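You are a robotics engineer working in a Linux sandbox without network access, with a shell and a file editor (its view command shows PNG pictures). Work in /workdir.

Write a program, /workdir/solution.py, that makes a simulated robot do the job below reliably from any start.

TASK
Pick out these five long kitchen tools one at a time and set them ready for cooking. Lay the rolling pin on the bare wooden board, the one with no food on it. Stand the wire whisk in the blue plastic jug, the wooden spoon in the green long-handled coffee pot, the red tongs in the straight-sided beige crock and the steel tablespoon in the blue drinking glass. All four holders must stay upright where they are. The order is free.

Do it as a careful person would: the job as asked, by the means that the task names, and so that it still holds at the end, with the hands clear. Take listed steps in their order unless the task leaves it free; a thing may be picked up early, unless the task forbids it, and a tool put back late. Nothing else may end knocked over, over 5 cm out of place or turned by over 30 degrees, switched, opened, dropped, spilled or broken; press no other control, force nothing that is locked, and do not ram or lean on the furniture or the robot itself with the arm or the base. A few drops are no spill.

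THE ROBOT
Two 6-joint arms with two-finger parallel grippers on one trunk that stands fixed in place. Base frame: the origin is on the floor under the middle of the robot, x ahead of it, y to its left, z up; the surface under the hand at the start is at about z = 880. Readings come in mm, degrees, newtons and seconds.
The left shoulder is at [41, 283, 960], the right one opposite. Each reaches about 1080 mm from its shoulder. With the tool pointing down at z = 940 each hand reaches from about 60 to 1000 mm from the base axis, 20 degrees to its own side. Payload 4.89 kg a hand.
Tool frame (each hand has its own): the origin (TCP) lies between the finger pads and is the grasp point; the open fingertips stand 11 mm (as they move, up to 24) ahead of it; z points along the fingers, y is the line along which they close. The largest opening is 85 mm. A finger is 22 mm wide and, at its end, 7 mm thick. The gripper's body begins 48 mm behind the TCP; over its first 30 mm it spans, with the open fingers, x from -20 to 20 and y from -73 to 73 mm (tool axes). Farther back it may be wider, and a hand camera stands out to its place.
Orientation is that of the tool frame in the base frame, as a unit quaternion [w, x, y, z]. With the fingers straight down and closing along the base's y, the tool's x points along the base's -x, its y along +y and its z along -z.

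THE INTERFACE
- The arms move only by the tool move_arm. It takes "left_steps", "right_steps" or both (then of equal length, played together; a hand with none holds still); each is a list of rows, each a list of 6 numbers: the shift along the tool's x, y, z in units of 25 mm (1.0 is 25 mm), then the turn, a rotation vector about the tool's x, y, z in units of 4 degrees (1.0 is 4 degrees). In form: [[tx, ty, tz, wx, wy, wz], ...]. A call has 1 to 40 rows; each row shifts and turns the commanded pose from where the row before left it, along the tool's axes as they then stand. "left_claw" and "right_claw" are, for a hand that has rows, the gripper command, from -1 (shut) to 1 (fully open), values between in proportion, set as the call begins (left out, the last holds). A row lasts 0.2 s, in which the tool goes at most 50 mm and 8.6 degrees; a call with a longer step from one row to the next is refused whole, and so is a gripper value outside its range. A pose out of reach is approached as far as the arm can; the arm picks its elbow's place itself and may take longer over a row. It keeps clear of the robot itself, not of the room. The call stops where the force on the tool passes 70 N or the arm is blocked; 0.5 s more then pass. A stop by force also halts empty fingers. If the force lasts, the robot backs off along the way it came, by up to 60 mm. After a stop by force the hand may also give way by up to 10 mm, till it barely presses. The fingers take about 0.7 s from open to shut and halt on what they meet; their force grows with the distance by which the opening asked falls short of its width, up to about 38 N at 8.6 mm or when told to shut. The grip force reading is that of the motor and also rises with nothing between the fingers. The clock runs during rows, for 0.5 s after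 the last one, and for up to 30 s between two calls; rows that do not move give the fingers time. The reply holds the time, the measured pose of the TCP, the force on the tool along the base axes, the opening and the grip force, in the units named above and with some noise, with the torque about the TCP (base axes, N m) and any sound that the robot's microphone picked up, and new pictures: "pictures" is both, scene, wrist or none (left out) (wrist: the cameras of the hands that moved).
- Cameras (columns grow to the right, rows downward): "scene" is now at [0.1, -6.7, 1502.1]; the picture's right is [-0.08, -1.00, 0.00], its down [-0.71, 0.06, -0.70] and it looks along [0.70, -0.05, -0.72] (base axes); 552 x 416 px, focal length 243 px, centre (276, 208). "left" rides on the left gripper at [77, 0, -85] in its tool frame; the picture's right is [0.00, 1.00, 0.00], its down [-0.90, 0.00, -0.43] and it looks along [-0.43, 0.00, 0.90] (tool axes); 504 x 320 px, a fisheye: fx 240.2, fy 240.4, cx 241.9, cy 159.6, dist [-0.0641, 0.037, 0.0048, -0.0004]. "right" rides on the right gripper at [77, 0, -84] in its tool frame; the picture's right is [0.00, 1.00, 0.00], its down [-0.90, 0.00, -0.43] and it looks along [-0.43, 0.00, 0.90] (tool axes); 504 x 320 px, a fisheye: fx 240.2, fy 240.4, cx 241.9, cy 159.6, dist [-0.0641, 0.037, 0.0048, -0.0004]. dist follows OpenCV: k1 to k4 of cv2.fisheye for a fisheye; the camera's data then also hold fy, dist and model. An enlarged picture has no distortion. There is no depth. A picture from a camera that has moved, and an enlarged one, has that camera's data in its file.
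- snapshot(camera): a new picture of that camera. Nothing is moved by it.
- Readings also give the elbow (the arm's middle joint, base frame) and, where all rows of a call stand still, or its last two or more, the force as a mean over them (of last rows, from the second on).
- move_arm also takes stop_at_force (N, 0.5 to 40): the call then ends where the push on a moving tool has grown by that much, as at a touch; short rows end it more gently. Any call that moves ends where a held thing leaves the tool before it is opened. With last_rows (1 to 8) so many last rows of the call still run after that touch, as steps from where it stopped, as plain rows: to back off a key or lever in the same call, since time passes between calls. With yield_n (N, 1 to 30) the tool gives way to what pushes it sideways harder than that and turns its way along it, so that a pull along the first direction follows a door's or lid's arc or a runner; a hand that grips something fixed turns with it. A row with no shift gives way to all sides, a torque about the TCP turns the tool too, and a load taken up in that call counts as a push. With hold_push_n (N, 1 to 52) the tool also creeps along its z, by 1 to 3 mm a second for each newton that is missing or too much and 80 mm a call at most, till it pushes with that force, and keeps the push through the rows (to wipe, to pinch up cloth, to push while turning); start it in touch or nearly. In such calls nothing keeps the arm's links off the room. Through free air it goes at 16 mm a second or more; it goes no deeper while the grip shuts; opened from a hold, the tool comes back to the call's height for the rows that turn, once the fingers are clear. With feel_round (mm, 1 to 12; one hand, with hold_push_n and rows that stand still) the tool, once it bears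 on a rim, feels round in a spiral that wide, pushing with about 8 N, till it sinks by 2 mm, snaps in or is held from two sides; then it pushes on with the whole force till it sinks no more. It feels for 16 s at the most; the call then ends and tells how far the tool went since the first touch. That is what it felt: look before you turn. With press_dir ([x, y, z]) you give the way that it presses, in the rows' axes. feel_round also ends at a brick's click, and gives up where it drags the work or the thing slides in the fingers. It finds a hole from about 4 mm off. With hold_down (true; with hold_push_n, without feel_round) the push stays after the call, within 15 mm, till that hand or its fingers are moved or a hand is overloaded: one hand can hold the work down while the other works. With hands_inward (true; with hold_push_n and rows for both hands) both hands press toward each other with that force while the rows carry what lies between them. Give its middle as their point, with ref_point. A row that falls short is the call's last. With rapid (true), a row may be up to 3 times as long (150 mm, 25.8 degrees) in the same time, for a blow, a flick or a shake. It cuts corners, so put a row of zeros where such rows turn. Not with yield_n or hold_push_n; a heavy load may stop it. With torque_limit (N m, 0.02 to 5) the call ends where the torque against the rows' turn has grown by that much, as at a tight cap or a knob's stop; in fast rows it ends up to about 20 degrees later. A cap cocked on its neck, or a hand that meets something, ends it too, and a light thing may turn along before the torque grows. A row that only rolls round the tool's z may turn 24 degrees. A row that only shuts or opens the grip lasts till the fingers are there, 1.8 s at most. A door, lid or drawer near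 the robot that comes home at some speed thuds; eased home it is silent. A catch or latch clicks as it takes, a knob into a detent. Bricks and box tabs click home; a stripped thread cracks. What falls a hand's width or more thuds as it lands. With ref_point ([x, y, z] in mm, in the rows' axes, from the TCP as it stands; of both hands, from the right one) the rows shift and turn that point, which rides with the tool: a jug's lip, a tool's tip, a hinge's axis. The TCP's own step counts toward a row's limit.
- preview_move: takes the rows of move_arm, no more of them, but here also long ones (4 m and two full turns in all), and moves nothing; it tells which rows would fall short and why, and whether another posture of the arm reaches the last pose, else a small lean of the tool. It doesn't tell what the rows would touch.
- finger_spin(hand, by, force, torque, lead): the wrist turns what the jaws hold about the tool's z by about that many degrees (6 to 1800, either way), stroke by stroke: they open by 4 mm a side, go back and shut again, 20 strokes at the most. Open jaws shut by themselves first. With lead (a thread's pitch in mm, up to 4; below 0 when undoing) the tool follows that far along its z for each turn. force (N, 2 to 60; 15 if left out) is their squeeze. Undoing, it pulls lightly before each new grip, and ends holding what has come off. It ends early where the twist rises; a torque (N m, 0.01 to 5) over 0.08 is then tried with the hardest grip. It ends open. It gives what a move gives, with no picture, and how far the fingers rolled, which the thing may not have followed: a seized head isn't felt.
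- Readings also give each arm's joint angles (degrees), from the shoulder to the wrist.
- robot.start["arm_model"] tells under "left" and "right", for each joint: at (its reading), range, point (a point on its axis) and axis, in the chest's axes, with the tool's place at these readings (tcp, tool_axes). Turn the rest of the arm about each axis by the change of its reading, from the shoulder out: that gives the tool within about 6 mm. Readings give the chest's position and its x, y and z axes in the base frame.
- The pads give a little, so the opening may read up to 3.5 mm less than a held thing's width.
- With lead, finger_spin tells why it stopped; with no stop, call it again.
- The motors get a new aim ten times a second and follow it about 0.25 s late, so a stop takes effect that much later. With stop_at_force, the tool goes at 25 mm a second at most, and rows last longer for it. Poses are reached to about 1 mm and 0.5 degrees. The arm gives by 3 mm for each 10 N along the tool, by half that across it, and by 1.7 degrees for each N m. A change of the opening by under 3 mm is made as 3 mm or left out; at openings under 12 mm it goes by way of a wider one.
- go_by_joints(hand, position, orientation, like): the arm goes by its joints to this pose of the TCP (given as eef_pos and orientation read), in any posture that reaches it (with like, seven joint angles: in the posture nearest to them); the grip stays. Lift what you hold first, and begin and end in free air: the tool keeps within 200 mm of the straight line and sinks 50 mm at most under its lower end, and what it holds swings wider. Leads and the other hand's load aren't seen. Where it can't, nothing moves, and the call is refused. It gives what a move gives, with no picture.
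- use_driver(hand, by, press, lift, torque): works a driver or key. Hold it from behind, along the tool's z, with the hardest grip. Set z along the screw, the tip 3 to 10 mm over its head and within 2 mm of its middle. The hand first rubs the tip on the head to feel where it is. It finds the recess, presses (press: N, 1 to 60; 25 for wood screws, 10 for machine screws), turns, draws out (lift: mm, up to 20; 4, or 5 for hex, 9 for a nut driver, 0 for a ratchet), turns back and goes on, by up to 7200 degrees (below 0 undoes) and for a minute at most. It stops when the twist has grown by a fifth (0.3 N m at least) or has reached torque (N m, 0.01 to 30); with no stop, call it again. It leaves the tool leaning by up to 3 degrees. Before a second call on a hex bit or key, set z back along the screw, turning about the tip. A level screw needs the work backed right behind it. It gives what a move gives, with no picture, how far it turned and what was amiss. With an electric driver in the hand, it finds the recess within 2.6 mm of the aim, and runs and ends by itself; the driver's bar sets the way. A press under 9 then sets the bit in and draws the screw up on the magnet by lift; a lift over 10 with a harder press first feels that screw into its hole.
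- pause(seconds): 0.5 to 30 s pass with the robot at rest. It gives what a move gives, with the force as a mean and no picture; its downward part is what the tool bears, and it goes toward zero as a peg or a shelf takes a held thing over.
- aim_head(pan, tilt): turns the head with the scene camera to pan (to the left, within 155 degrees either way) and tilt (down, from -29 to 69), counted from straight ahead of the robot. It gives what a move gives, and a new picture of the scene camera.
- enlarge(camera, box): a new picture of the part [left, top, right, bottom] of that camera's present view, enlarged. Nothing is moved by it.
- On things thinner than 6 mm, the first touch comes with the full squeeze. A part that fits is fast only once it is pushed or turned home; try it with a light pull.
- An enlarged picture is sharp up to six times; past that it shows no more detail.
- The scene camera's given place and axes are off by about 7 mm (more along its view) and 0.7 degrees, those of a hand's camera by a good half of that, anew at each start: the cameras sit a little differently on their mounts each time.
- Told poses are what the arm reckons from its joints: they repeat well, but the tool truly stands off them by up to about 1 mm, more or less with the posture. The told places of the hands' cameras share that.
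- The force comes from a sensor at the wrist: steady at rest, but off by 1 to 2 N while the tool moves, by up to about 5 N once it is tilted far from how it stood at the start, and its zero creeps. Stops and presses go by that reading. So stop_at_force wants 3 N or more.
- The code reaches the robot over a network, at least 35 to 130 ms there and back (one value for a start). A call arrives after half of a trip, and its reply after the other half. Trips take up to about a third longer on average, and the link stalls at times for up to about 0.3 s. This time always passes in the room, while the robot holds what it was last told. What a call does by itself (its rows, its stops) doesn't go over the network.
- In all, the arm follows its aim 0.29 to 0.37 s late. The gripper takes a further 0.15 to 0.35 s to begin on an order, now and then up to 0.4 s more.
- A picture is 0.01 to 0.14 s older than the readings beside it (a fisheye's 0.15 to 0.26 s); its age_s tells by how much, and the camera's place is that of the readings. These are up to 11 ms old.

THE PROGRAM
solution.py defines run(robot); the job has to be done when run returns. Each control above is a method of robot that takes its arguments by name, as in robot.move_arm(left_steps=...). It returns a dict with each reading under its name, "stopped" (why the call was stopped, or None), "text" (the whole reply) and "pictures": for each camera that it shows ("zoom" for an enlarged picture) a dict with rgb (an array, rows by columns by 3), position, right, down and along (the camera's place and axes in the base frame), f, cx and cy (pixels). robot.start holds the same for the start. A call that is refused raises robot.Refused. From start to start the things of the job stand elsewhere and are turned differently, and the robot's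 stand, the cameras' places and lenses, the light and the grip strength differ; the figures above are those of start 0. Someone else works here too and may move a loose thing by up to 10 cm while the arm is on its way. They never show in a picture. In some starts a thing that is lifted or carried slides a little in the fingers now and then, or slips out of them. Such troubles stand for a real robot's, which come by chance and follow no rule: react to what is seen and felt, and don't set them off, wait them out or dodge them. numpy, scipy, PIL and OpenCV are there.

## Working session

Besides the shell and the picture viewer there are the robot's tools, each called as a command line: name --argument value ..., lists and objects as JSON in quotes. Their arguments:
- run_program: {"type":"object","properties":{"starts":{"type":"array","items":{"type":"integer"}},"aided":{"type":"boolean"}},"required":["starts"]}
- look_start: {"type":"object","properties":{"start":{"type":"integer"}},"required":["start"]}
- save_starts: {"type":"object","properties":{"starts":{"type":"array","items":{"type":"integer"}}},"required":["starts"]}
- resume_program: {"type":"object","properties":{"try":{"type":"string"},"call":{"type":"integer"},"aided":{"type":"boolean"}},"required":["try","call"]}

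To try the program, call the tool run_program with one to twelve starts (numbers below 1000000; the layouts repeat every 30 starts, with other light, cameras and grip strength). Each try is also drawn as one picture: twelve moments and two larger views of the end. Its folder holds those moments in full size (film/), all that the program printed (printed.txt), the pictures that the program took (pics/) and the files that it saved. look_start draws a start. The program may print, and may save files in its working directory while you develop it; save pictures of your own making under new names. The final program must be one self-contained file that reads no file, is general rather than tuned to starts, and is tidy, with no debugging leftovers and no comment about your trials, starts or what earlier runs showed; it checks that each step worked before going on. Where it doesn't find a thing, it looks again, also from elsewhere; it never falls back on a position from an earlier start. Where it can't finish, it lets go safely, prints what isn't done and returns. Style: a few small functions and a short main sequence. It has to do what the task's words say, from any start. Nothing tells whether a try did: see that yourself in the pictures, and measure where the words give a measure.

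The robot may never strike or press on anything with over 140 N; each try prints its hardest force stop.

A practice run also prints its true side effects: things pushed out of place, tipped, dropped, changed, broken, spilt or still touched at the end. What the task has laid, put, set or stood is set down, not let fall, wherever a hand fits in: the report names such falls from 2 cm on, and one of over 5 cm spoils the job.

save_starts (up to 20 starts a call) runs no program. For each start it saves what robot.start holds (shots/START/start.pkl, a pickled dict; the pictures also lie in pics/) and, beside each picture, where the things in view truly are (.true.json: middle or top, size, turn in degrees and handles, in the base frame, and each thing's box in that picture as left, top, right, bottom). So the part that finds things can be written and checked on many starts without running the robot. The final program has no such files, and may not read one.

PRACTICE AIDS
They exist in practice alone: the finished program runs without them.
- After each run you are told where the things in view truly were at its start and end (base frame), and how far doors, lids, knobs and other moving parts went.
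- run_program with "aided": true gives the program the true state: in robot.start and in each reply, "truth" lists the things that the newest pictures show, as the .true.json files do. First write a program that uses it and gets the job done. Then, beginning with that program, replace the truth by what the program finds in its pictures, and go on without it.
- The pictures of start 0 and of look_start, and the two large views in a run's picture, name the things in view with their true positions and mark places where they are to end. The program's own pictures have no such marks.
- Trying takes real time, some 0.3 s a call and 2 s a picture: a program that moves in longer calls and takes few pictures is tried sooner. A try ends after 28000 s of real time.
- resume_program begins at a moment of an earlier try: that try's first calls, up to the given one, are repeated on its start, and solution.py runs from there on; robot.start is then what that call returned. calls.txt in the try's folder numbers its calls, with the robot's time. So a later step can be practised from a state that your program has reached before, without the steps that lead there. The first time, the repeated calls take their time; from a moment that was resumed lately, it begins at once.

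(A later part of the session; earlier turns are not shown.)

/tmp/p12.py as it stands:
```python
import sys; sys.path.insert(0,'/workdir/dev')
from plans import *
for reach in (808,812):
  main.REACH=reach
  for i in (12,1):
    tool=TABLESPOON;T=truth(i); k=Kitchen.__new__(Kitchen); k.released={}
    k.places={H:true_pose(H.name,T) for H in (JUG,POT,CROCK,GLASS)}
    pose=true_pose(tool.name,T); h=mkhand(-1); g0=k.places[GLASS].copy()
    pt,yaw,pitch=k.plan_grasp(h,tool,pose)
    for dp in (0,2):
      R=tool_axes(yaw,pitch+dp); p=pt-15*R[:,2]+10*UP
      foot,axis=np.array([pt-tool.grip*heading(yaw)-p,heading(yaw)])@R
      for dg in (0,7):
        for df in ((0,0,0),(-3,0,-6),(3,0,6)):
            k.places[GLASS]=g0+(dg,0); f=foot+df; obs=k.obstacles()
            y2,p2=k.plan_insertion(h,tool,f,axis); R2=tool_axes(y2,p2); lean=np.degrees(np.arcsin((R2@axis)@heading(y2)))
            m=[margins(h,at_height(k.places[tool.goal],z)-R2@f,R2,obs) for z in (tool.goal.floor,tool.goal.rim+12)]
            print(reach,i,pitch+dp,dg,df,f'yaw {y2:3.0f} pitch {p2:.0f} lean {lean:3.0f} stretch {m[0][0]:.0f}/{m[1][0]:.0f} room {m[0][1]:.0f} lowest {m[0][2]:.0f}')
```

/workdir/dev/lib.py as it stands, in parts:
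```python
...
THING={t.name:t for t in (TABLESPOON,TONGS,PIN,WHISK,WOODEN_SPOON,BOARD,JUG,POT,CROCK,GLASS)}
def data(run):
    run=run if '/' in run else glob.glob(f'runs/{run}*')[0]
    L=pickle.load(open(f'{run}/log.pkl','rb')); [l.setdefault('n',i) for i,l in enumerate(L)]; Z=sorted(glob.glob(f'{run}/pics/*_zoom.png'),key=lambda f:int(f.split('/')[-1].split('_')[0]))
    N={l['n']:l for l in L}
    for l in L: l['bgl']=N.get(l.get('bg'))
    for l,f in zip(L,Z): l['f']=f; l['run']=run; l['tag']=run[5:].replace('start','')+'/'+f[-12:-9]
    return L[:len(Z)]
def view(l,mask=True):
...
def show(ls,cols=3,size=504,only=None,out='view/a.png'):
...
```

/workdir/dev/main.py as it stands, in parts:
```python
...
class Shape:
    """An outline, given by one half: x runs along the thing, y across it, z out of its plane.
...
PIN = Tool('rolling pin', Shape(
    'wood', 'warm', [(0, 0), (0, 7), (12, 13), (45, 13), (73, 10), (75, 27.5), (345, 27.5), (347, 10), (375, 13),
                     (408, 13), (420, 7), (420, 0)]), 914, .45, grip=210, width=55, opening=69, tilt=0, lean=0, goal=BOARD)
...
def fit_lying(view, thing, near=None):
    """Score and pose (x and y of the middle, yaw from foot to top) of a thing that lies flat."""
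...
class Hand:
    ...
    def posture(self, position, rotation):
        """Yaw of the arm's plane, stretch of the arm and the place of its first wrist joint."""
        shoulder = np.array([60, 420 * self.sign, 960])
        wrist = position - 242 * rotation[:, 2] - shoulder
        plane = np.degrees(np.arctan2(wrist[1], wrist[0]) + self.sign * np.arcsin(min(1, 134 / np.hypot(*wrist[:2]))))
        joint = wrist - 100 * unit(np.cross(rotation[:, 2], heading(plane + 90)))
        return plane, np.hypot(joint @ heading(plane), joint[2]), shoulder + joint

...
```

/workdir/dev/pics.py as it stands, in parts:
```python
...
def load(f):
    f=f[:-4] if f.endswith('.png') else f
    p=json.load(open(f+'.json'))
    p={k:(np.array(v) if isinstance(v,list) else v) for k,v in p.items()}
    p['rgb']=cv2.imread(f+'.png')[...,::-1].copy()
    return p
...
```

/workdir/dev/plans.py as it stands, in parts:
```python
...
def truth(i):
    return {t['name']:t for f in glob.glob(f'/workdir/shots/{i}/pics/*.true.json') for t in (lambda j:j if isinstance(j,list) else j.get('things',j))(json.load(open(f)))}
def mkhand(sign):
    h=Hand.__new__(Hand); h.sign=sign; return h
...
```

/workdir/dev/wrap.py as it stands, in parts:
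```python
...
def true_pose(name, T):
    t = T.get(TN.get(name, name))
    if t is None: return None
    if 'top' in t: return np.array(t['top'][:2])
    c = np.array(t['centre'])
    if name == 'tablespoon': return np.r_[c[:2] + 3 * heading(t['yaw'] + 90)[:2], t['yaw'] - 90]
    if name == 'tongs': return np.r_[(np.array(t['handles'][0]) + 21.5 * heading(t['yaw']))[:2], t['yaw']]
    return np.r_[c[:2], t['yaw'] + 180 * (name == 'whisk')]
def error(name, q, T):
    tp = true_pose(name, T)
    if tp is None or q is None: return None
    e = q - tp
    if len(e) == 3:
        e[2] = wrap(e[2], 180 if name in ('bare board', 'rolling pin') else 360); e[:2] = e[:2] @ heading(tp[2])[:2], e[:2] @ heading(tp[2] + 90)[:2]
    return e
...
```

```bash
cd /workdir; export OMP_NUM_THREADS=1; cat > /tmp/c.py <<'EOF'
import sys; sys.path.insert(0,'/workdir/dev')
from plans import *
for i in range(0,30,4):
    s=pickle.load(open(f'shots/{i}/start.pkl','rb'))
    for side,sign in (('left',1),('right',-1)):
        h=mkhand(sign); h.side=side; h.reply=s
        j=s[side+'_joint angles'] if side+'_joint angles' in s else [v for k,v in s.items() if 'joint' in k and side in k][0]
        print(i,side,round(h.posture(h.position,h.rotation)[1],1),round(np.sqrt(425**2+392.2**2+2*425*392.2*np.cos(np.radians(j[3]))),1),j)
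m=s['arm_model']['left']; print(m)
EOF
python3 /tmp/c.py; sed -i 's/for i in (12,1):/for i in (12,):/' /tmp/p12.py; python3 /tmp/p12.py | tail -12
```

```text
0 left 569.3 569.2 [8.1, -1.7, 0.0, 91.8, 90.0, 90.0, 8.1]
0 right 627.2 627.3 [13.7, 4.3, 0.0, 79.8, 84.1, 90.0, 13.7]
4 left 583.1 583.3 [11.2, 1.4, 0.0, 89.0, 90.3, 90.0, 11.2]
4 right 532.9 532.9 [4.1, -5.4, 0.0, 98.7, 93.2, 90.0, 4.3]
8 left 577.8 578.3 [8.6, -1.2, 0.0, 90.0, 88.8, 90.0, 8.5]
8 right 575.7 575.8 [5.1, -4.6, 0.0, 90.5, 85.9, 90.0, 5.0]
12 left 572.5 572.8 [5.0, -4.7, 0.0, 91.1, 86.4, 90.0, 5.0]
12 right 624.1 624.5 [13.8, 10.7, 0.0, 80.4, 91.1, 90.0, 13.8]
16 left 615.1 615.3 [-1.6, 2.9, 0.0, 82.4, 85.2, 89.9, -1.6]
16 right 584.6 584.3 [2.4, 0.4, 0.0, 88.8, 89.1, 90.0, 2.4]
20 left 613.9 614.3 [6.3, -2.6, 0.0, 82.6, 80.0, 90.0, 6.3]
20 right 605.0 604.8 [17.3, -5.1, 0.0, 84.6, 79.6, 90.0, 17.3]
24 left 619.4 619.5 [17.3, 7.9, 0.0, 81.5, 89.4, 90.0, 17.3]
24 right 585.5 585.8 [5.3, -4.3, 0.0, 88.5, 84.3, 90.0, 5.2]
28 left 624.4 624.5 [-0.8, 6.7, 0.0, 80.4, 87.1, 90.0, -0.8]
28 right 607.8 607.7 [14.2, 4.6, 0.0, 84.0, 88.5, 90.1, 14.3]
{'at': [-0.77, 6.68, 0.0, 80.42, 87.1, 89.98, -0.76], 'range': [[-170.0, 170.0], [-95.0, 112.0], [0.0, 0.0], [2.0, 164.0], [-66.0, 273.0], [-170.0, 170.0], [-175.0, 175.0]], 'point': [[60.0, 420.0, 0.0], [61.9, 282.0, 0.0], [61.9, 282.0, 0.0], [109.5, 413.7, 422.1], [501.0, 418.9, 441.9], [502.7, 291.9, 441.9], [602.7, 293.3, 341.9]], 'axis': [[0.0, 0.0, -1.0], [-0.0134, 0.9999, 0.0], [0.0, 0.0, 0.0], [-0.0134, 0.9999, 0.0], [0.0134, -0.9999, 0.0], [0.9999, 0.0134, -0.0001], [0.0001, 0.0003, 1.0]], 'slides': [False, False, False, False, False, False, False], 'tcp': [602.7, 293.2, 199.9], 'tool_axes': [[-1.0, -0.0002, 0.0001], [-0.0002, 1.0, -0.0003], [-0.0001, -0.0003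, -1.0]]}
812 12 -26 0 (0, 0, 0) yaw  26 pitch 65 lean  -1 stretch 789/810 room 15 lowest 985
812 12 -26 0 (-3, 0, -6) yaw  31 pitch 65 lean  -1 stretch 792/812 room 10 lowest 980
812 12 -26 0 (3, 0, 6) yaw  21 pitch 65 lean  -1 stretch 788/809 room 22 lowest 990
812 12 -26 7 (0, 0, 0) yaw  10 pitch 71 lean  -7 stretch 791/807 room 10 lowest 969
812 12 -26 7 (-3, 0, -6) yaw  10 pitch 71 lean  -7 stretch 795/811 room 6 lowest 964
812 12 -26 7 (3, 0, 6) yaw  20 pitch 67 lean  -3 stretch 787/807 room 12 lowest 985
812 12 -24 0 (0, 0, 0) yaw  11 pitch 71 lean  -5 stretch 790/806 room 12 lowest 970
812 12 -24 0 (-3, 0, -6) yaw  11 pitch 71 lean  -5 stretch 794/810 room 7 lowest 965
812 12 -24 0 (3, 0, 6) yaw  31 pitch 65 lean   1 stretch 791/812 room 21 lowest 991
812 12 -24 7 (0, 0, 0) yaw  10 pitch 71 lean  -5 stretch 796/812 room 9 lowest 970
812 12 -24 7 (-3, 0, -6) yaw  10 pitch 71 lean  -5 stretch 800/816 room 4 lowest 965
812 12 -24 7 (3, 0, 6) yaw  25 pitch 67 lean  -1 stretch 790/810 room 10 lowest 986
```

```bash
cd /workdir; export OMP_NUM_THREADS=1; cat > /tmp/c.py <<'EOF'
import sys; sys.path.insert(0,'/workdir/dev')
from plans import *
import collections
D=collections.defaultdict(list)
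for i in range(30):
    T=truth(i)
    for n in THING:
        p=true_pose(n,T)
        if p is not None: D[n].append(p[:2])
for n,v in D.items(): v=np.array(v); print(n,len(v),v.min(0).round(),v.max(0).round())
EOF
python3 /tmp/c.py; awk 'length>120{print FILENAME": "FNR": "length}' dev/main.py; cat runs/018_start132/printed.txt; python3 dev/summ.py 16
```

```text
tablespoon 30 [ 472. -350.] [ 726. -174.]
tongs 30 [ 616. -102.] [716.  -2.]
rolling pin 30 [565. -30.] [665.  70.]
whisk 30 [600.  45.] [708. 163.]
wooden spoon 30 [600. -99.] [700.   1.]
bare board 30 [ 489. -618.] [ 646. -300.]
blue jug 30 [630. 258.] [740. 441.]
green pot 27 [460. 270.] [607. 540.]
beige crock 30 [ 750. -300.] [ 850. -180.]
blue glass 30 [855. -69.] [1020.  101.]
dev/main.py: 95: 121
dev/main.py: 108: 123
dev/main.py: 142: 138
dev/main.py: 497: 121
dev/main.py: 500: 121
dev/main.py: 634: 121
  75.8 #40 stop stopped in row 15 (right hand): the arm was blocked (forearm on something outside); the commanded pose is now 
All five tools are in their places.
bare board   lay    lying      75 min 0.29(106#161) med 0.69 err [3. 1. 0.] +-[13. 40.  8.] (106#284)
bare board   survey best       41 min 0.79(96#94) med 0.89 err [2. 1. 0.] +-[7. 6. 1.] (106#305)
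                                   false max 0.43(117#170) 0.43(106#299)
beige crock  aim    holder     41 min 0.48(114#72) med 0.57 err [-1.  1.] +-[7. 6.] (98#77)
beige crock  stand  holder     22 min 0.34(114#75) med 0.39 err [-1.  2.] +-[ 9. 10.] (114#75)
beige crock  survey best       45 min 0.57(123#10) med 0.63 err [-2. -1.] +-[9. 6.] (125#12)
                                   false max 0.30(123#48) 0.32(125#8)
blue glass   aim    holder     32 min 0.42(123#31) med 0.51 err [-0.  1.] +-[7. 5.] (98#33)
blue glass   stand  holder     22 min 0.32(132#41) med 0.44 err [-0.  1.] +-[6. 7.] (125#37)
blue glass   survey best       22 min 0.52(91#6) med 0.61 err [1. 0.] +-[10.  7.] (91#6)
                                   false max 0.13(147#8) 0.13(116#8)
blue jug     aim    holder     29 min 0.63(108#265) med 0.75 err [ 0. -1.] +-[6. 6.] (117#357)
blue jug     stand  holder     22 min 0.58(108#269) med 0.71 err [ 1. -1.] +-[6. 7.] (117#363)
blue jug     survey best      112 min 0.54(109#127) med 0.70 err [-1.  0.] +-[6. 7.] (125#48)
                                   false max 0.12(117#10) 0.13(125#10)
green pot    aim    holder     25 min 0.47(120#215) med 0.53 err [-0. -2.] +-[ 5. 11.] (120#215)
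green pot    stand  holder     22 min 0.37(111#196) med 0.41 err [-0. -2.] +-[ 4. 10.] (120#219)
green pot    survey best      140 min 0.23(133#142) med 0.44 err [-1.  0.] +-[5. 7.] (106#94)
                                   false max 0.19(108#127) 0.19(108#284)
rolling pin  hover  lying      64 min 0.60(136#105) med 0.70 err [ 3.  0. -0.] +-[12.  2.  1.] (106#185)
rolling pin  lay    lying      19 min 0.43(147#116) med 0.56 err [-12.  -1.   0.] +-[54. 48.  1.] (147#116)
rolling pin  survey best       41 min 0.79(109#88) med 0.82 err [-4. -0. -0.] +-[8. 7. 1.] (117#94)
                                   false max 0.30(114#114) 0.31(108#125)
tablespoon   aim    held       32 min 0.45(132#37) med 0.68 err [98.  1. -0.] +-[7. 6. 5.] (92#30)
tablespoon   hover  lying      24 min 0.65(147#15) med 0.79 err [-4. -0.  0.] +-[2. 2. 1.] (117#15)
tablespoon   stand  standing   22 min 0.63(109#40) med 0.81
tablespoon   survey best       22 min 0.78(96#10) med 0.86 err [-1. -0. -0.] +-[6. 6. 1.] (117#10)
                                   false max 0.63(111#6) 0.66(98#6)
tongs        aim    held       41 min 0.30(92#68) med 0.44 err [111.   0. -16.] +-[33.  7.  2.] (108#100)
tongs        hover  lying      38 min 0.50(92#54) med 0.56 err [7. 1. 0.] +-[7. 3. 2.] (119#57)
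tongs        stand  standing   22 min 0.55(119#82) med 0.64
tongs        survey best       23 min 0.49(96#46) med 0.55 err [ 1. -0.  0.] +-[11.  8.  1.] (91#47)
                                   false max 0.06(133#52) 0.06(111#54)
whisk        aim    held       29 min 0.26(108#265) med 0.43 err [225.  -2.   0.] +-[8. 6. 2.] (120#173)
whisk        hover  lying      42 min 0.64(119#132) med 0.72 err [-9.  2.  0.] +-[7. 6. 3.] (98#335)
whisk        stand  standing   22 min 0.48(92#155) med 0.61
whisk        survey best       26 min 0.68(100#129) med 0.73 err [-2.  1. -0.] +-[7. 7. 2.] (108#239)
                                   false max 0.45(92#124) 0.46(98#328)
wooden spoon aim    held       25 min 0.58(147#189) med 0.83 err [88.  1. -1.] +-[6. 4. 2.] (125#199)
wooden spoon hover  lying      32 min 0.88(98#379) med 0.90 err [ 1.  1. -0.] +-[3. 2. 1.] (98#377)
wooden spoon stand  standing   22 min 0.57(147#198) med 0.72
wooden spoon survey best       28 min 0.87(123#226) med 0.90 err [1. 0. 0.] +-[6. 7. 1.] (125#170)
                                   false max 0.52(128#174) 0.55(100#173)
```

View /workdir/runs/018_start132/film.png

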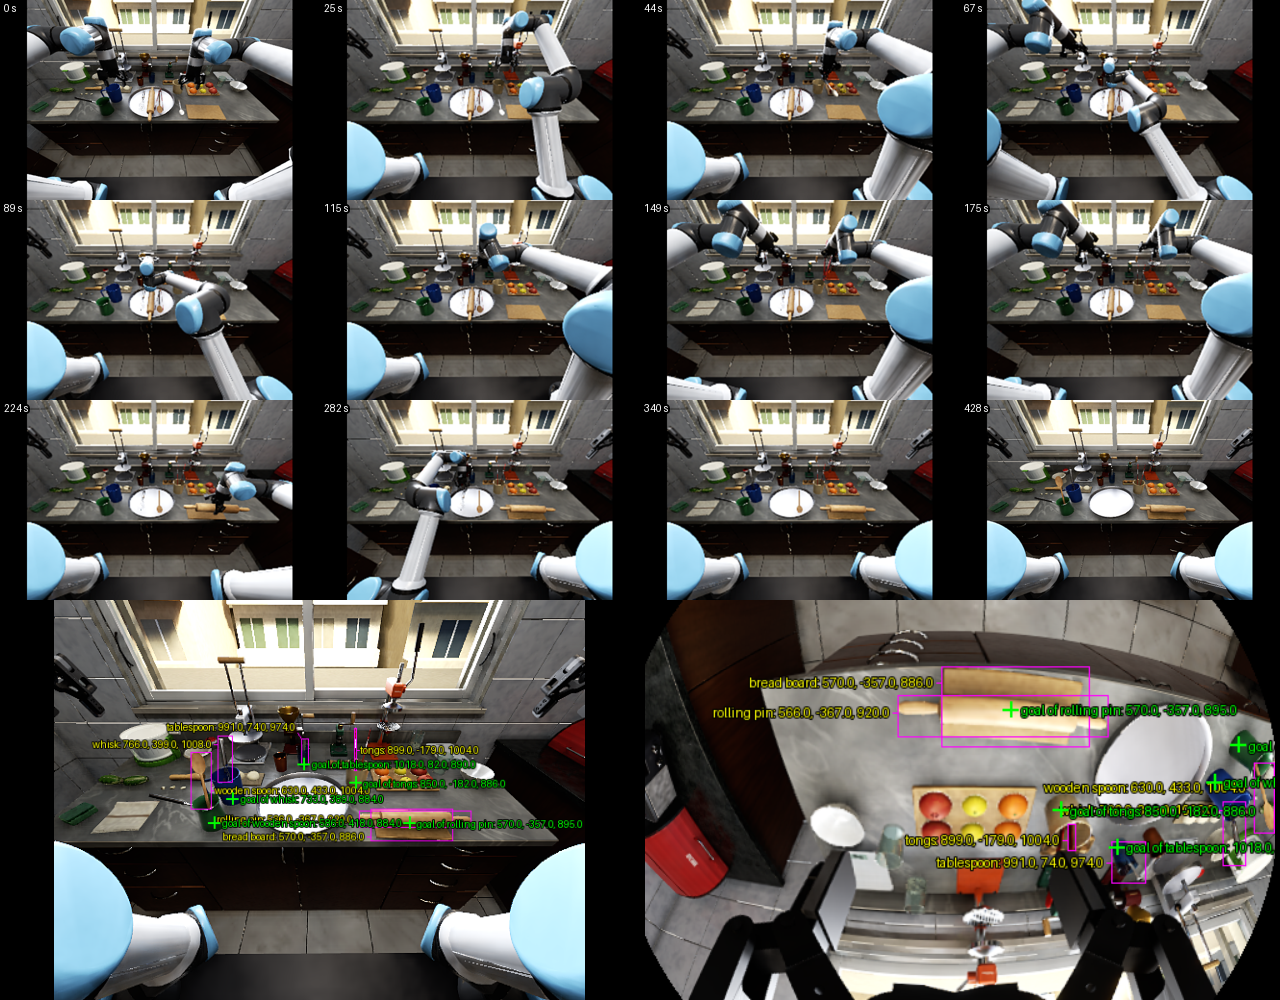

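```bash
cd /workdir; export OMP_NUM_THREADS=1; grep -h "lay .*rolling pin" runs/01[678]*/dev.txt; cat > /tmp/c.py <<'EOF'
import sys; sys.path.insert(0,'/workdir/dev')
from lib import *
ls=[]
for r in ('018_start147','018_start133','018_start136','018_start120','018_start123','018_start125'):
    L=data(r); ls+=[l for l in L if l['kind']=='lay' and any(f['name']=='rolling pin' for f in l['fits'])]
show(ls,3,504)
EOF
python3 /tmp/c.py
```

```text
 417.1 #207 lay left 207 fit_lying rolling pin 0.64 [-21.    1.9  -0.4]
 284.6 #141 lay left 141 fit_lying rolling pin 0.56 [-36.   -1.3  -0. ]
 235.1 #115 lay left 115 fit_lying rolling pin 0.71 [-0.6 -4.9 -0.3]
 248.5 #116 lay left 116 fit_lying rolling pin 0.73 [13.   4.8 -0.1]
 243.4 #121 lay left 121 fit_lying rolling pin 0.60 [ 5.  -1.1  0.6]
 253.7 #119 lay left 119 fit_lying rolling pin 0.50 [-22.3  -4.5   0.1]
 243.5 #119 lay left 119 fit_lying rolling pin 0.64 [ 5.2  5.  -0.3]
 262.8 #119 lay left 119 fit_lying rolling pin 0.63 [-12.4  -3.4  -0.6]
 247.8 #117 lay left 117 fit_lying rolling pin 0.50 [-11.3  -0.5   0.3]
 258.0 #117 lay left 117 fit_lying rolling pin 0.52 [-8.1 -0.7  0.2]
 264.3 #117 lay left 117 fit_lying rolling pin 0.53 [ 3.7 -2.1  0.6]
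 242.2 #116 lay left 116 fit_lying rolling pin 0.49 [-20.6   0.8  -0.1]
 243.5 #120 lay left 120 fit_lying rolling pin 0.53 [-15.9  -2.7   0.6]
 252.4 #122 lay left 122 fit_lying rolling pin 0.49 [-27.8   4.9  -0.4]
 254.2 #118 lay left 118 fit_lying rolling pin 0.57 [-20.5  -5.4   0.4]
 247.4 #126 lay left 126 fit_lying rolling pin 0.58 [-23.8  -0.7  -0.4]
 342.8 #168 lay left 168 fit_lying rolling pin 0.66 [ 3.5 -2.3  0.5]
 256.9 #124 lay left 124 fit_lying rolling pin 0.54 [-25.5  -3.5   0.1]
 240.9 #116 lay left 116 fit_lying rolling pin 0.43 [ 41.2 -49.7   0.4]
```

View /workdir/view/a.png

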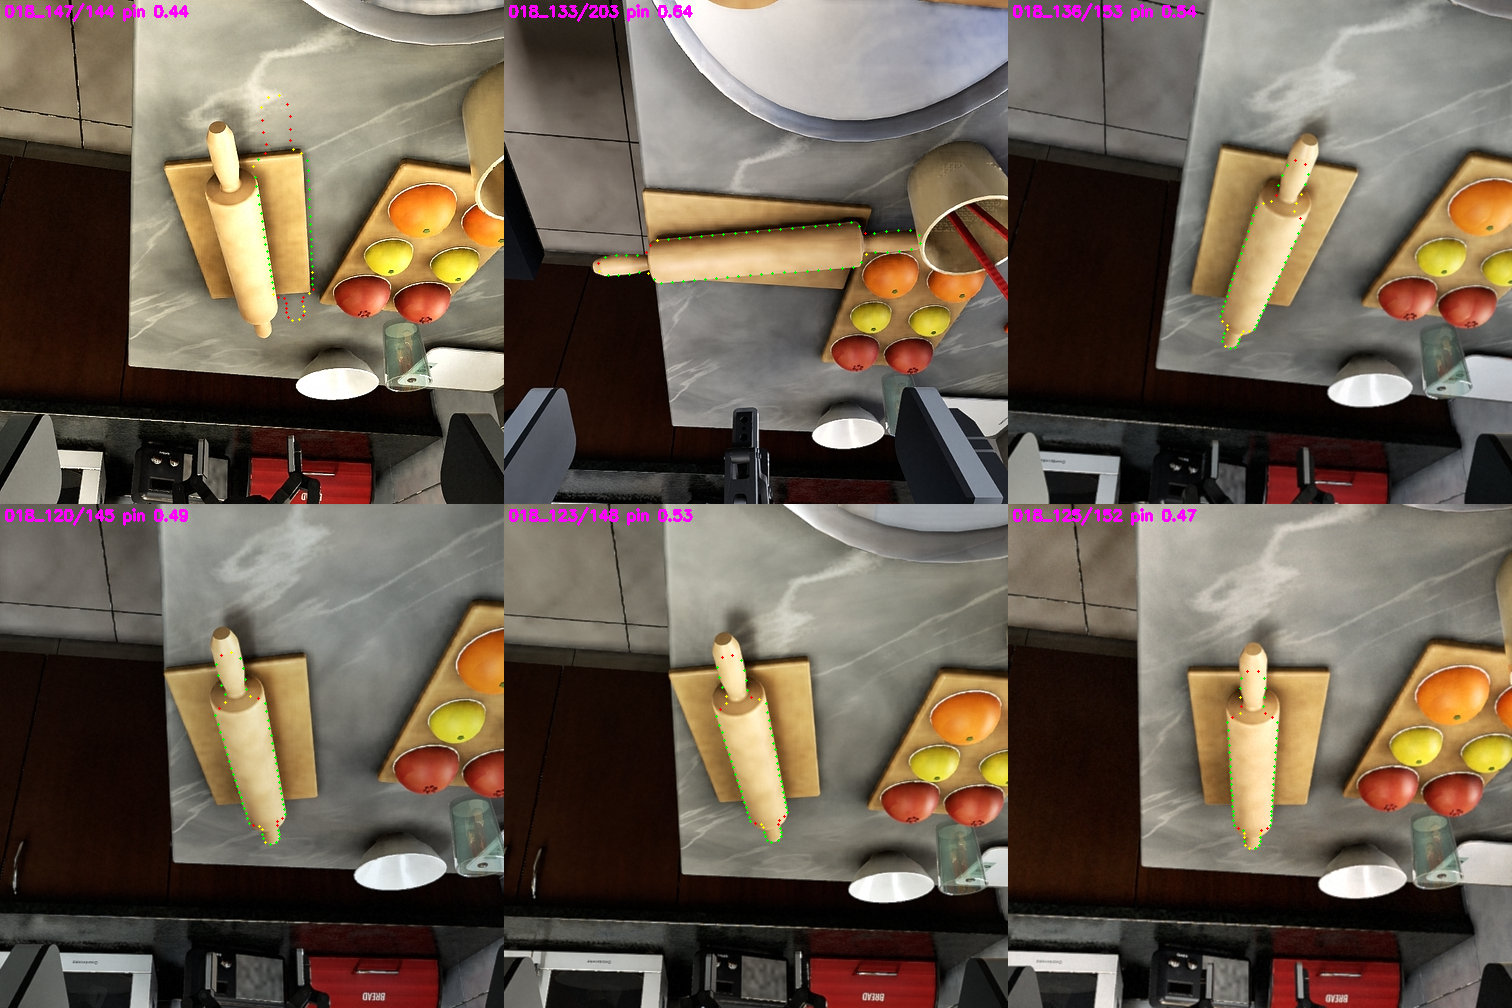

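```bash
cd /workdir; export OMP_NUM_THREADS=1; cat > /tmp/c.py <<'EOF'
import sys; sys.path.insert(0,'/workdir/dev')
from lib import *
for run in sorted(glob.glob('runs/01[678]*')):
    L=data(run)
    for l in L:
        for f in l['fits']:
            if l['kind']=='lay' and f['name']=='rolling pin':
                v=view(l); out=l['tag']; bg=view(l['bgl'])
                for tone in ('warm','bright',None):
                    T=PIN._replace(height=919.5,shape=Shape('wood',tone,PIN.shape.profile))
                    s,q=fit_lying(v,T,*f['args']); out+=f" | {tone} {s:.2f} {error('rolling pin',q,l['all']).round()}"
                print(out)
EOF
python3 /tmp/c.py
```

```text
016_108/243 | warm 0.64 [-21.   2.  -0.] | bright 0.68 [-9.  1. -0.] | None 0.59 [-22.   2.  -0.]
016_114/173 | warm 0.56 [-36.  -1.  -0.] | bright 0.61 [-17.  -1.  -0.] | None 0.58 [-31.  -1.  -0.]
016_91/144 | warm 0.71 [-1. -5. -0.] | bright 0.59 [-2. -5.  0.] | None 0.60 [-0. -5. -0.]
016_92/144 | warm 0.73 [13.  5. -0.] | bright 0.59 [13.  5.  0.] | None 0.64 [13.  4.  0.]
017_100/151 | warm 0.60 [ 5. -1.  1.] | bright 0.59 [ 0. -2.  0.] | None 0.61 [-2. -2.  0.]
017_104/148 | warm 0.50 [-22.  -4.   0.] | bright 0.60 [-11.  -4.   0.] | None 0.59 [-21.  -5.   0.]
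017_109/148 | warm 0.64 [ 5.  5. -0.] | bright 0.53 [ 5. 10. -1.] | None 0.56 [ 0.  5. -0.]
017_111/149 | warm 0.63 [-12.  -3.  -1.] | bright 0.68 [-9. -3. -1.] | None 0.61 [-12.  -3.  -1.]
017_116/146 | warm 0.50 [-11.  -1.   0.] | bright 0.58 [-2. -1.  0.] | None 0.58 [ 1. -1.  0.]
017_119/147 | warm 0.52 [-8. -1.  0.] | bright 0.73 [-5. -1.  0.] | None 0.67 [-7. -2.  0.]
017_96/147 | warm 0.53 [ 4. -2.  1.] | bright 0.56 [-0. -2.  1.] | None 0.59 [-6. -3.  0.]
018_120/145 | warm 0.49 [-21.   1.  -0.] | bright 0.64 [-10.   0.   0.] | None 0.55 [-6.  1. -0.]
018_123/148 | warm 0.53 [-16.  -3.   1.] | bright 0.68 [-7. -3.  1.] | None 0.61 [-3. -3.  1.]
018_125/152 | warm 0.49 [-28.   5.  -0.] | bright 0.63 [-13.   5.  -0.] | None 0.56 [-15.   5.  -0.]
018_128/148 | warm 0.57 [-20.  -5.   0.] | bright 0.58 [-10.  -6.   1.] | None 0.59 [-15.  -5.   1.]
018_132/156 | warm 0.58 [-24.  -1.  -0.] | bright 0.60 [-8. -1. -0.] | None 0.61 [-15.  -1.  -0.]
018_133/203 | warm 0.66 [ 4. -2.  1.] | bright 0.60 [ 3. -2.  0.] | None 0.62 [ 4. -3.  0.]
018_136/153 | warm 0.54 [-25.  -4.   0.] | bright 0.57 [-11.  -4.   0.] | None 0.58 [-22.  -3.  -0.]
018_147/144 | warm 0.43 [ 41. -50.   0.] | bright 0.67 [-8.  3.  0.] | None 0.59 [-9.  4.  0.]
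```

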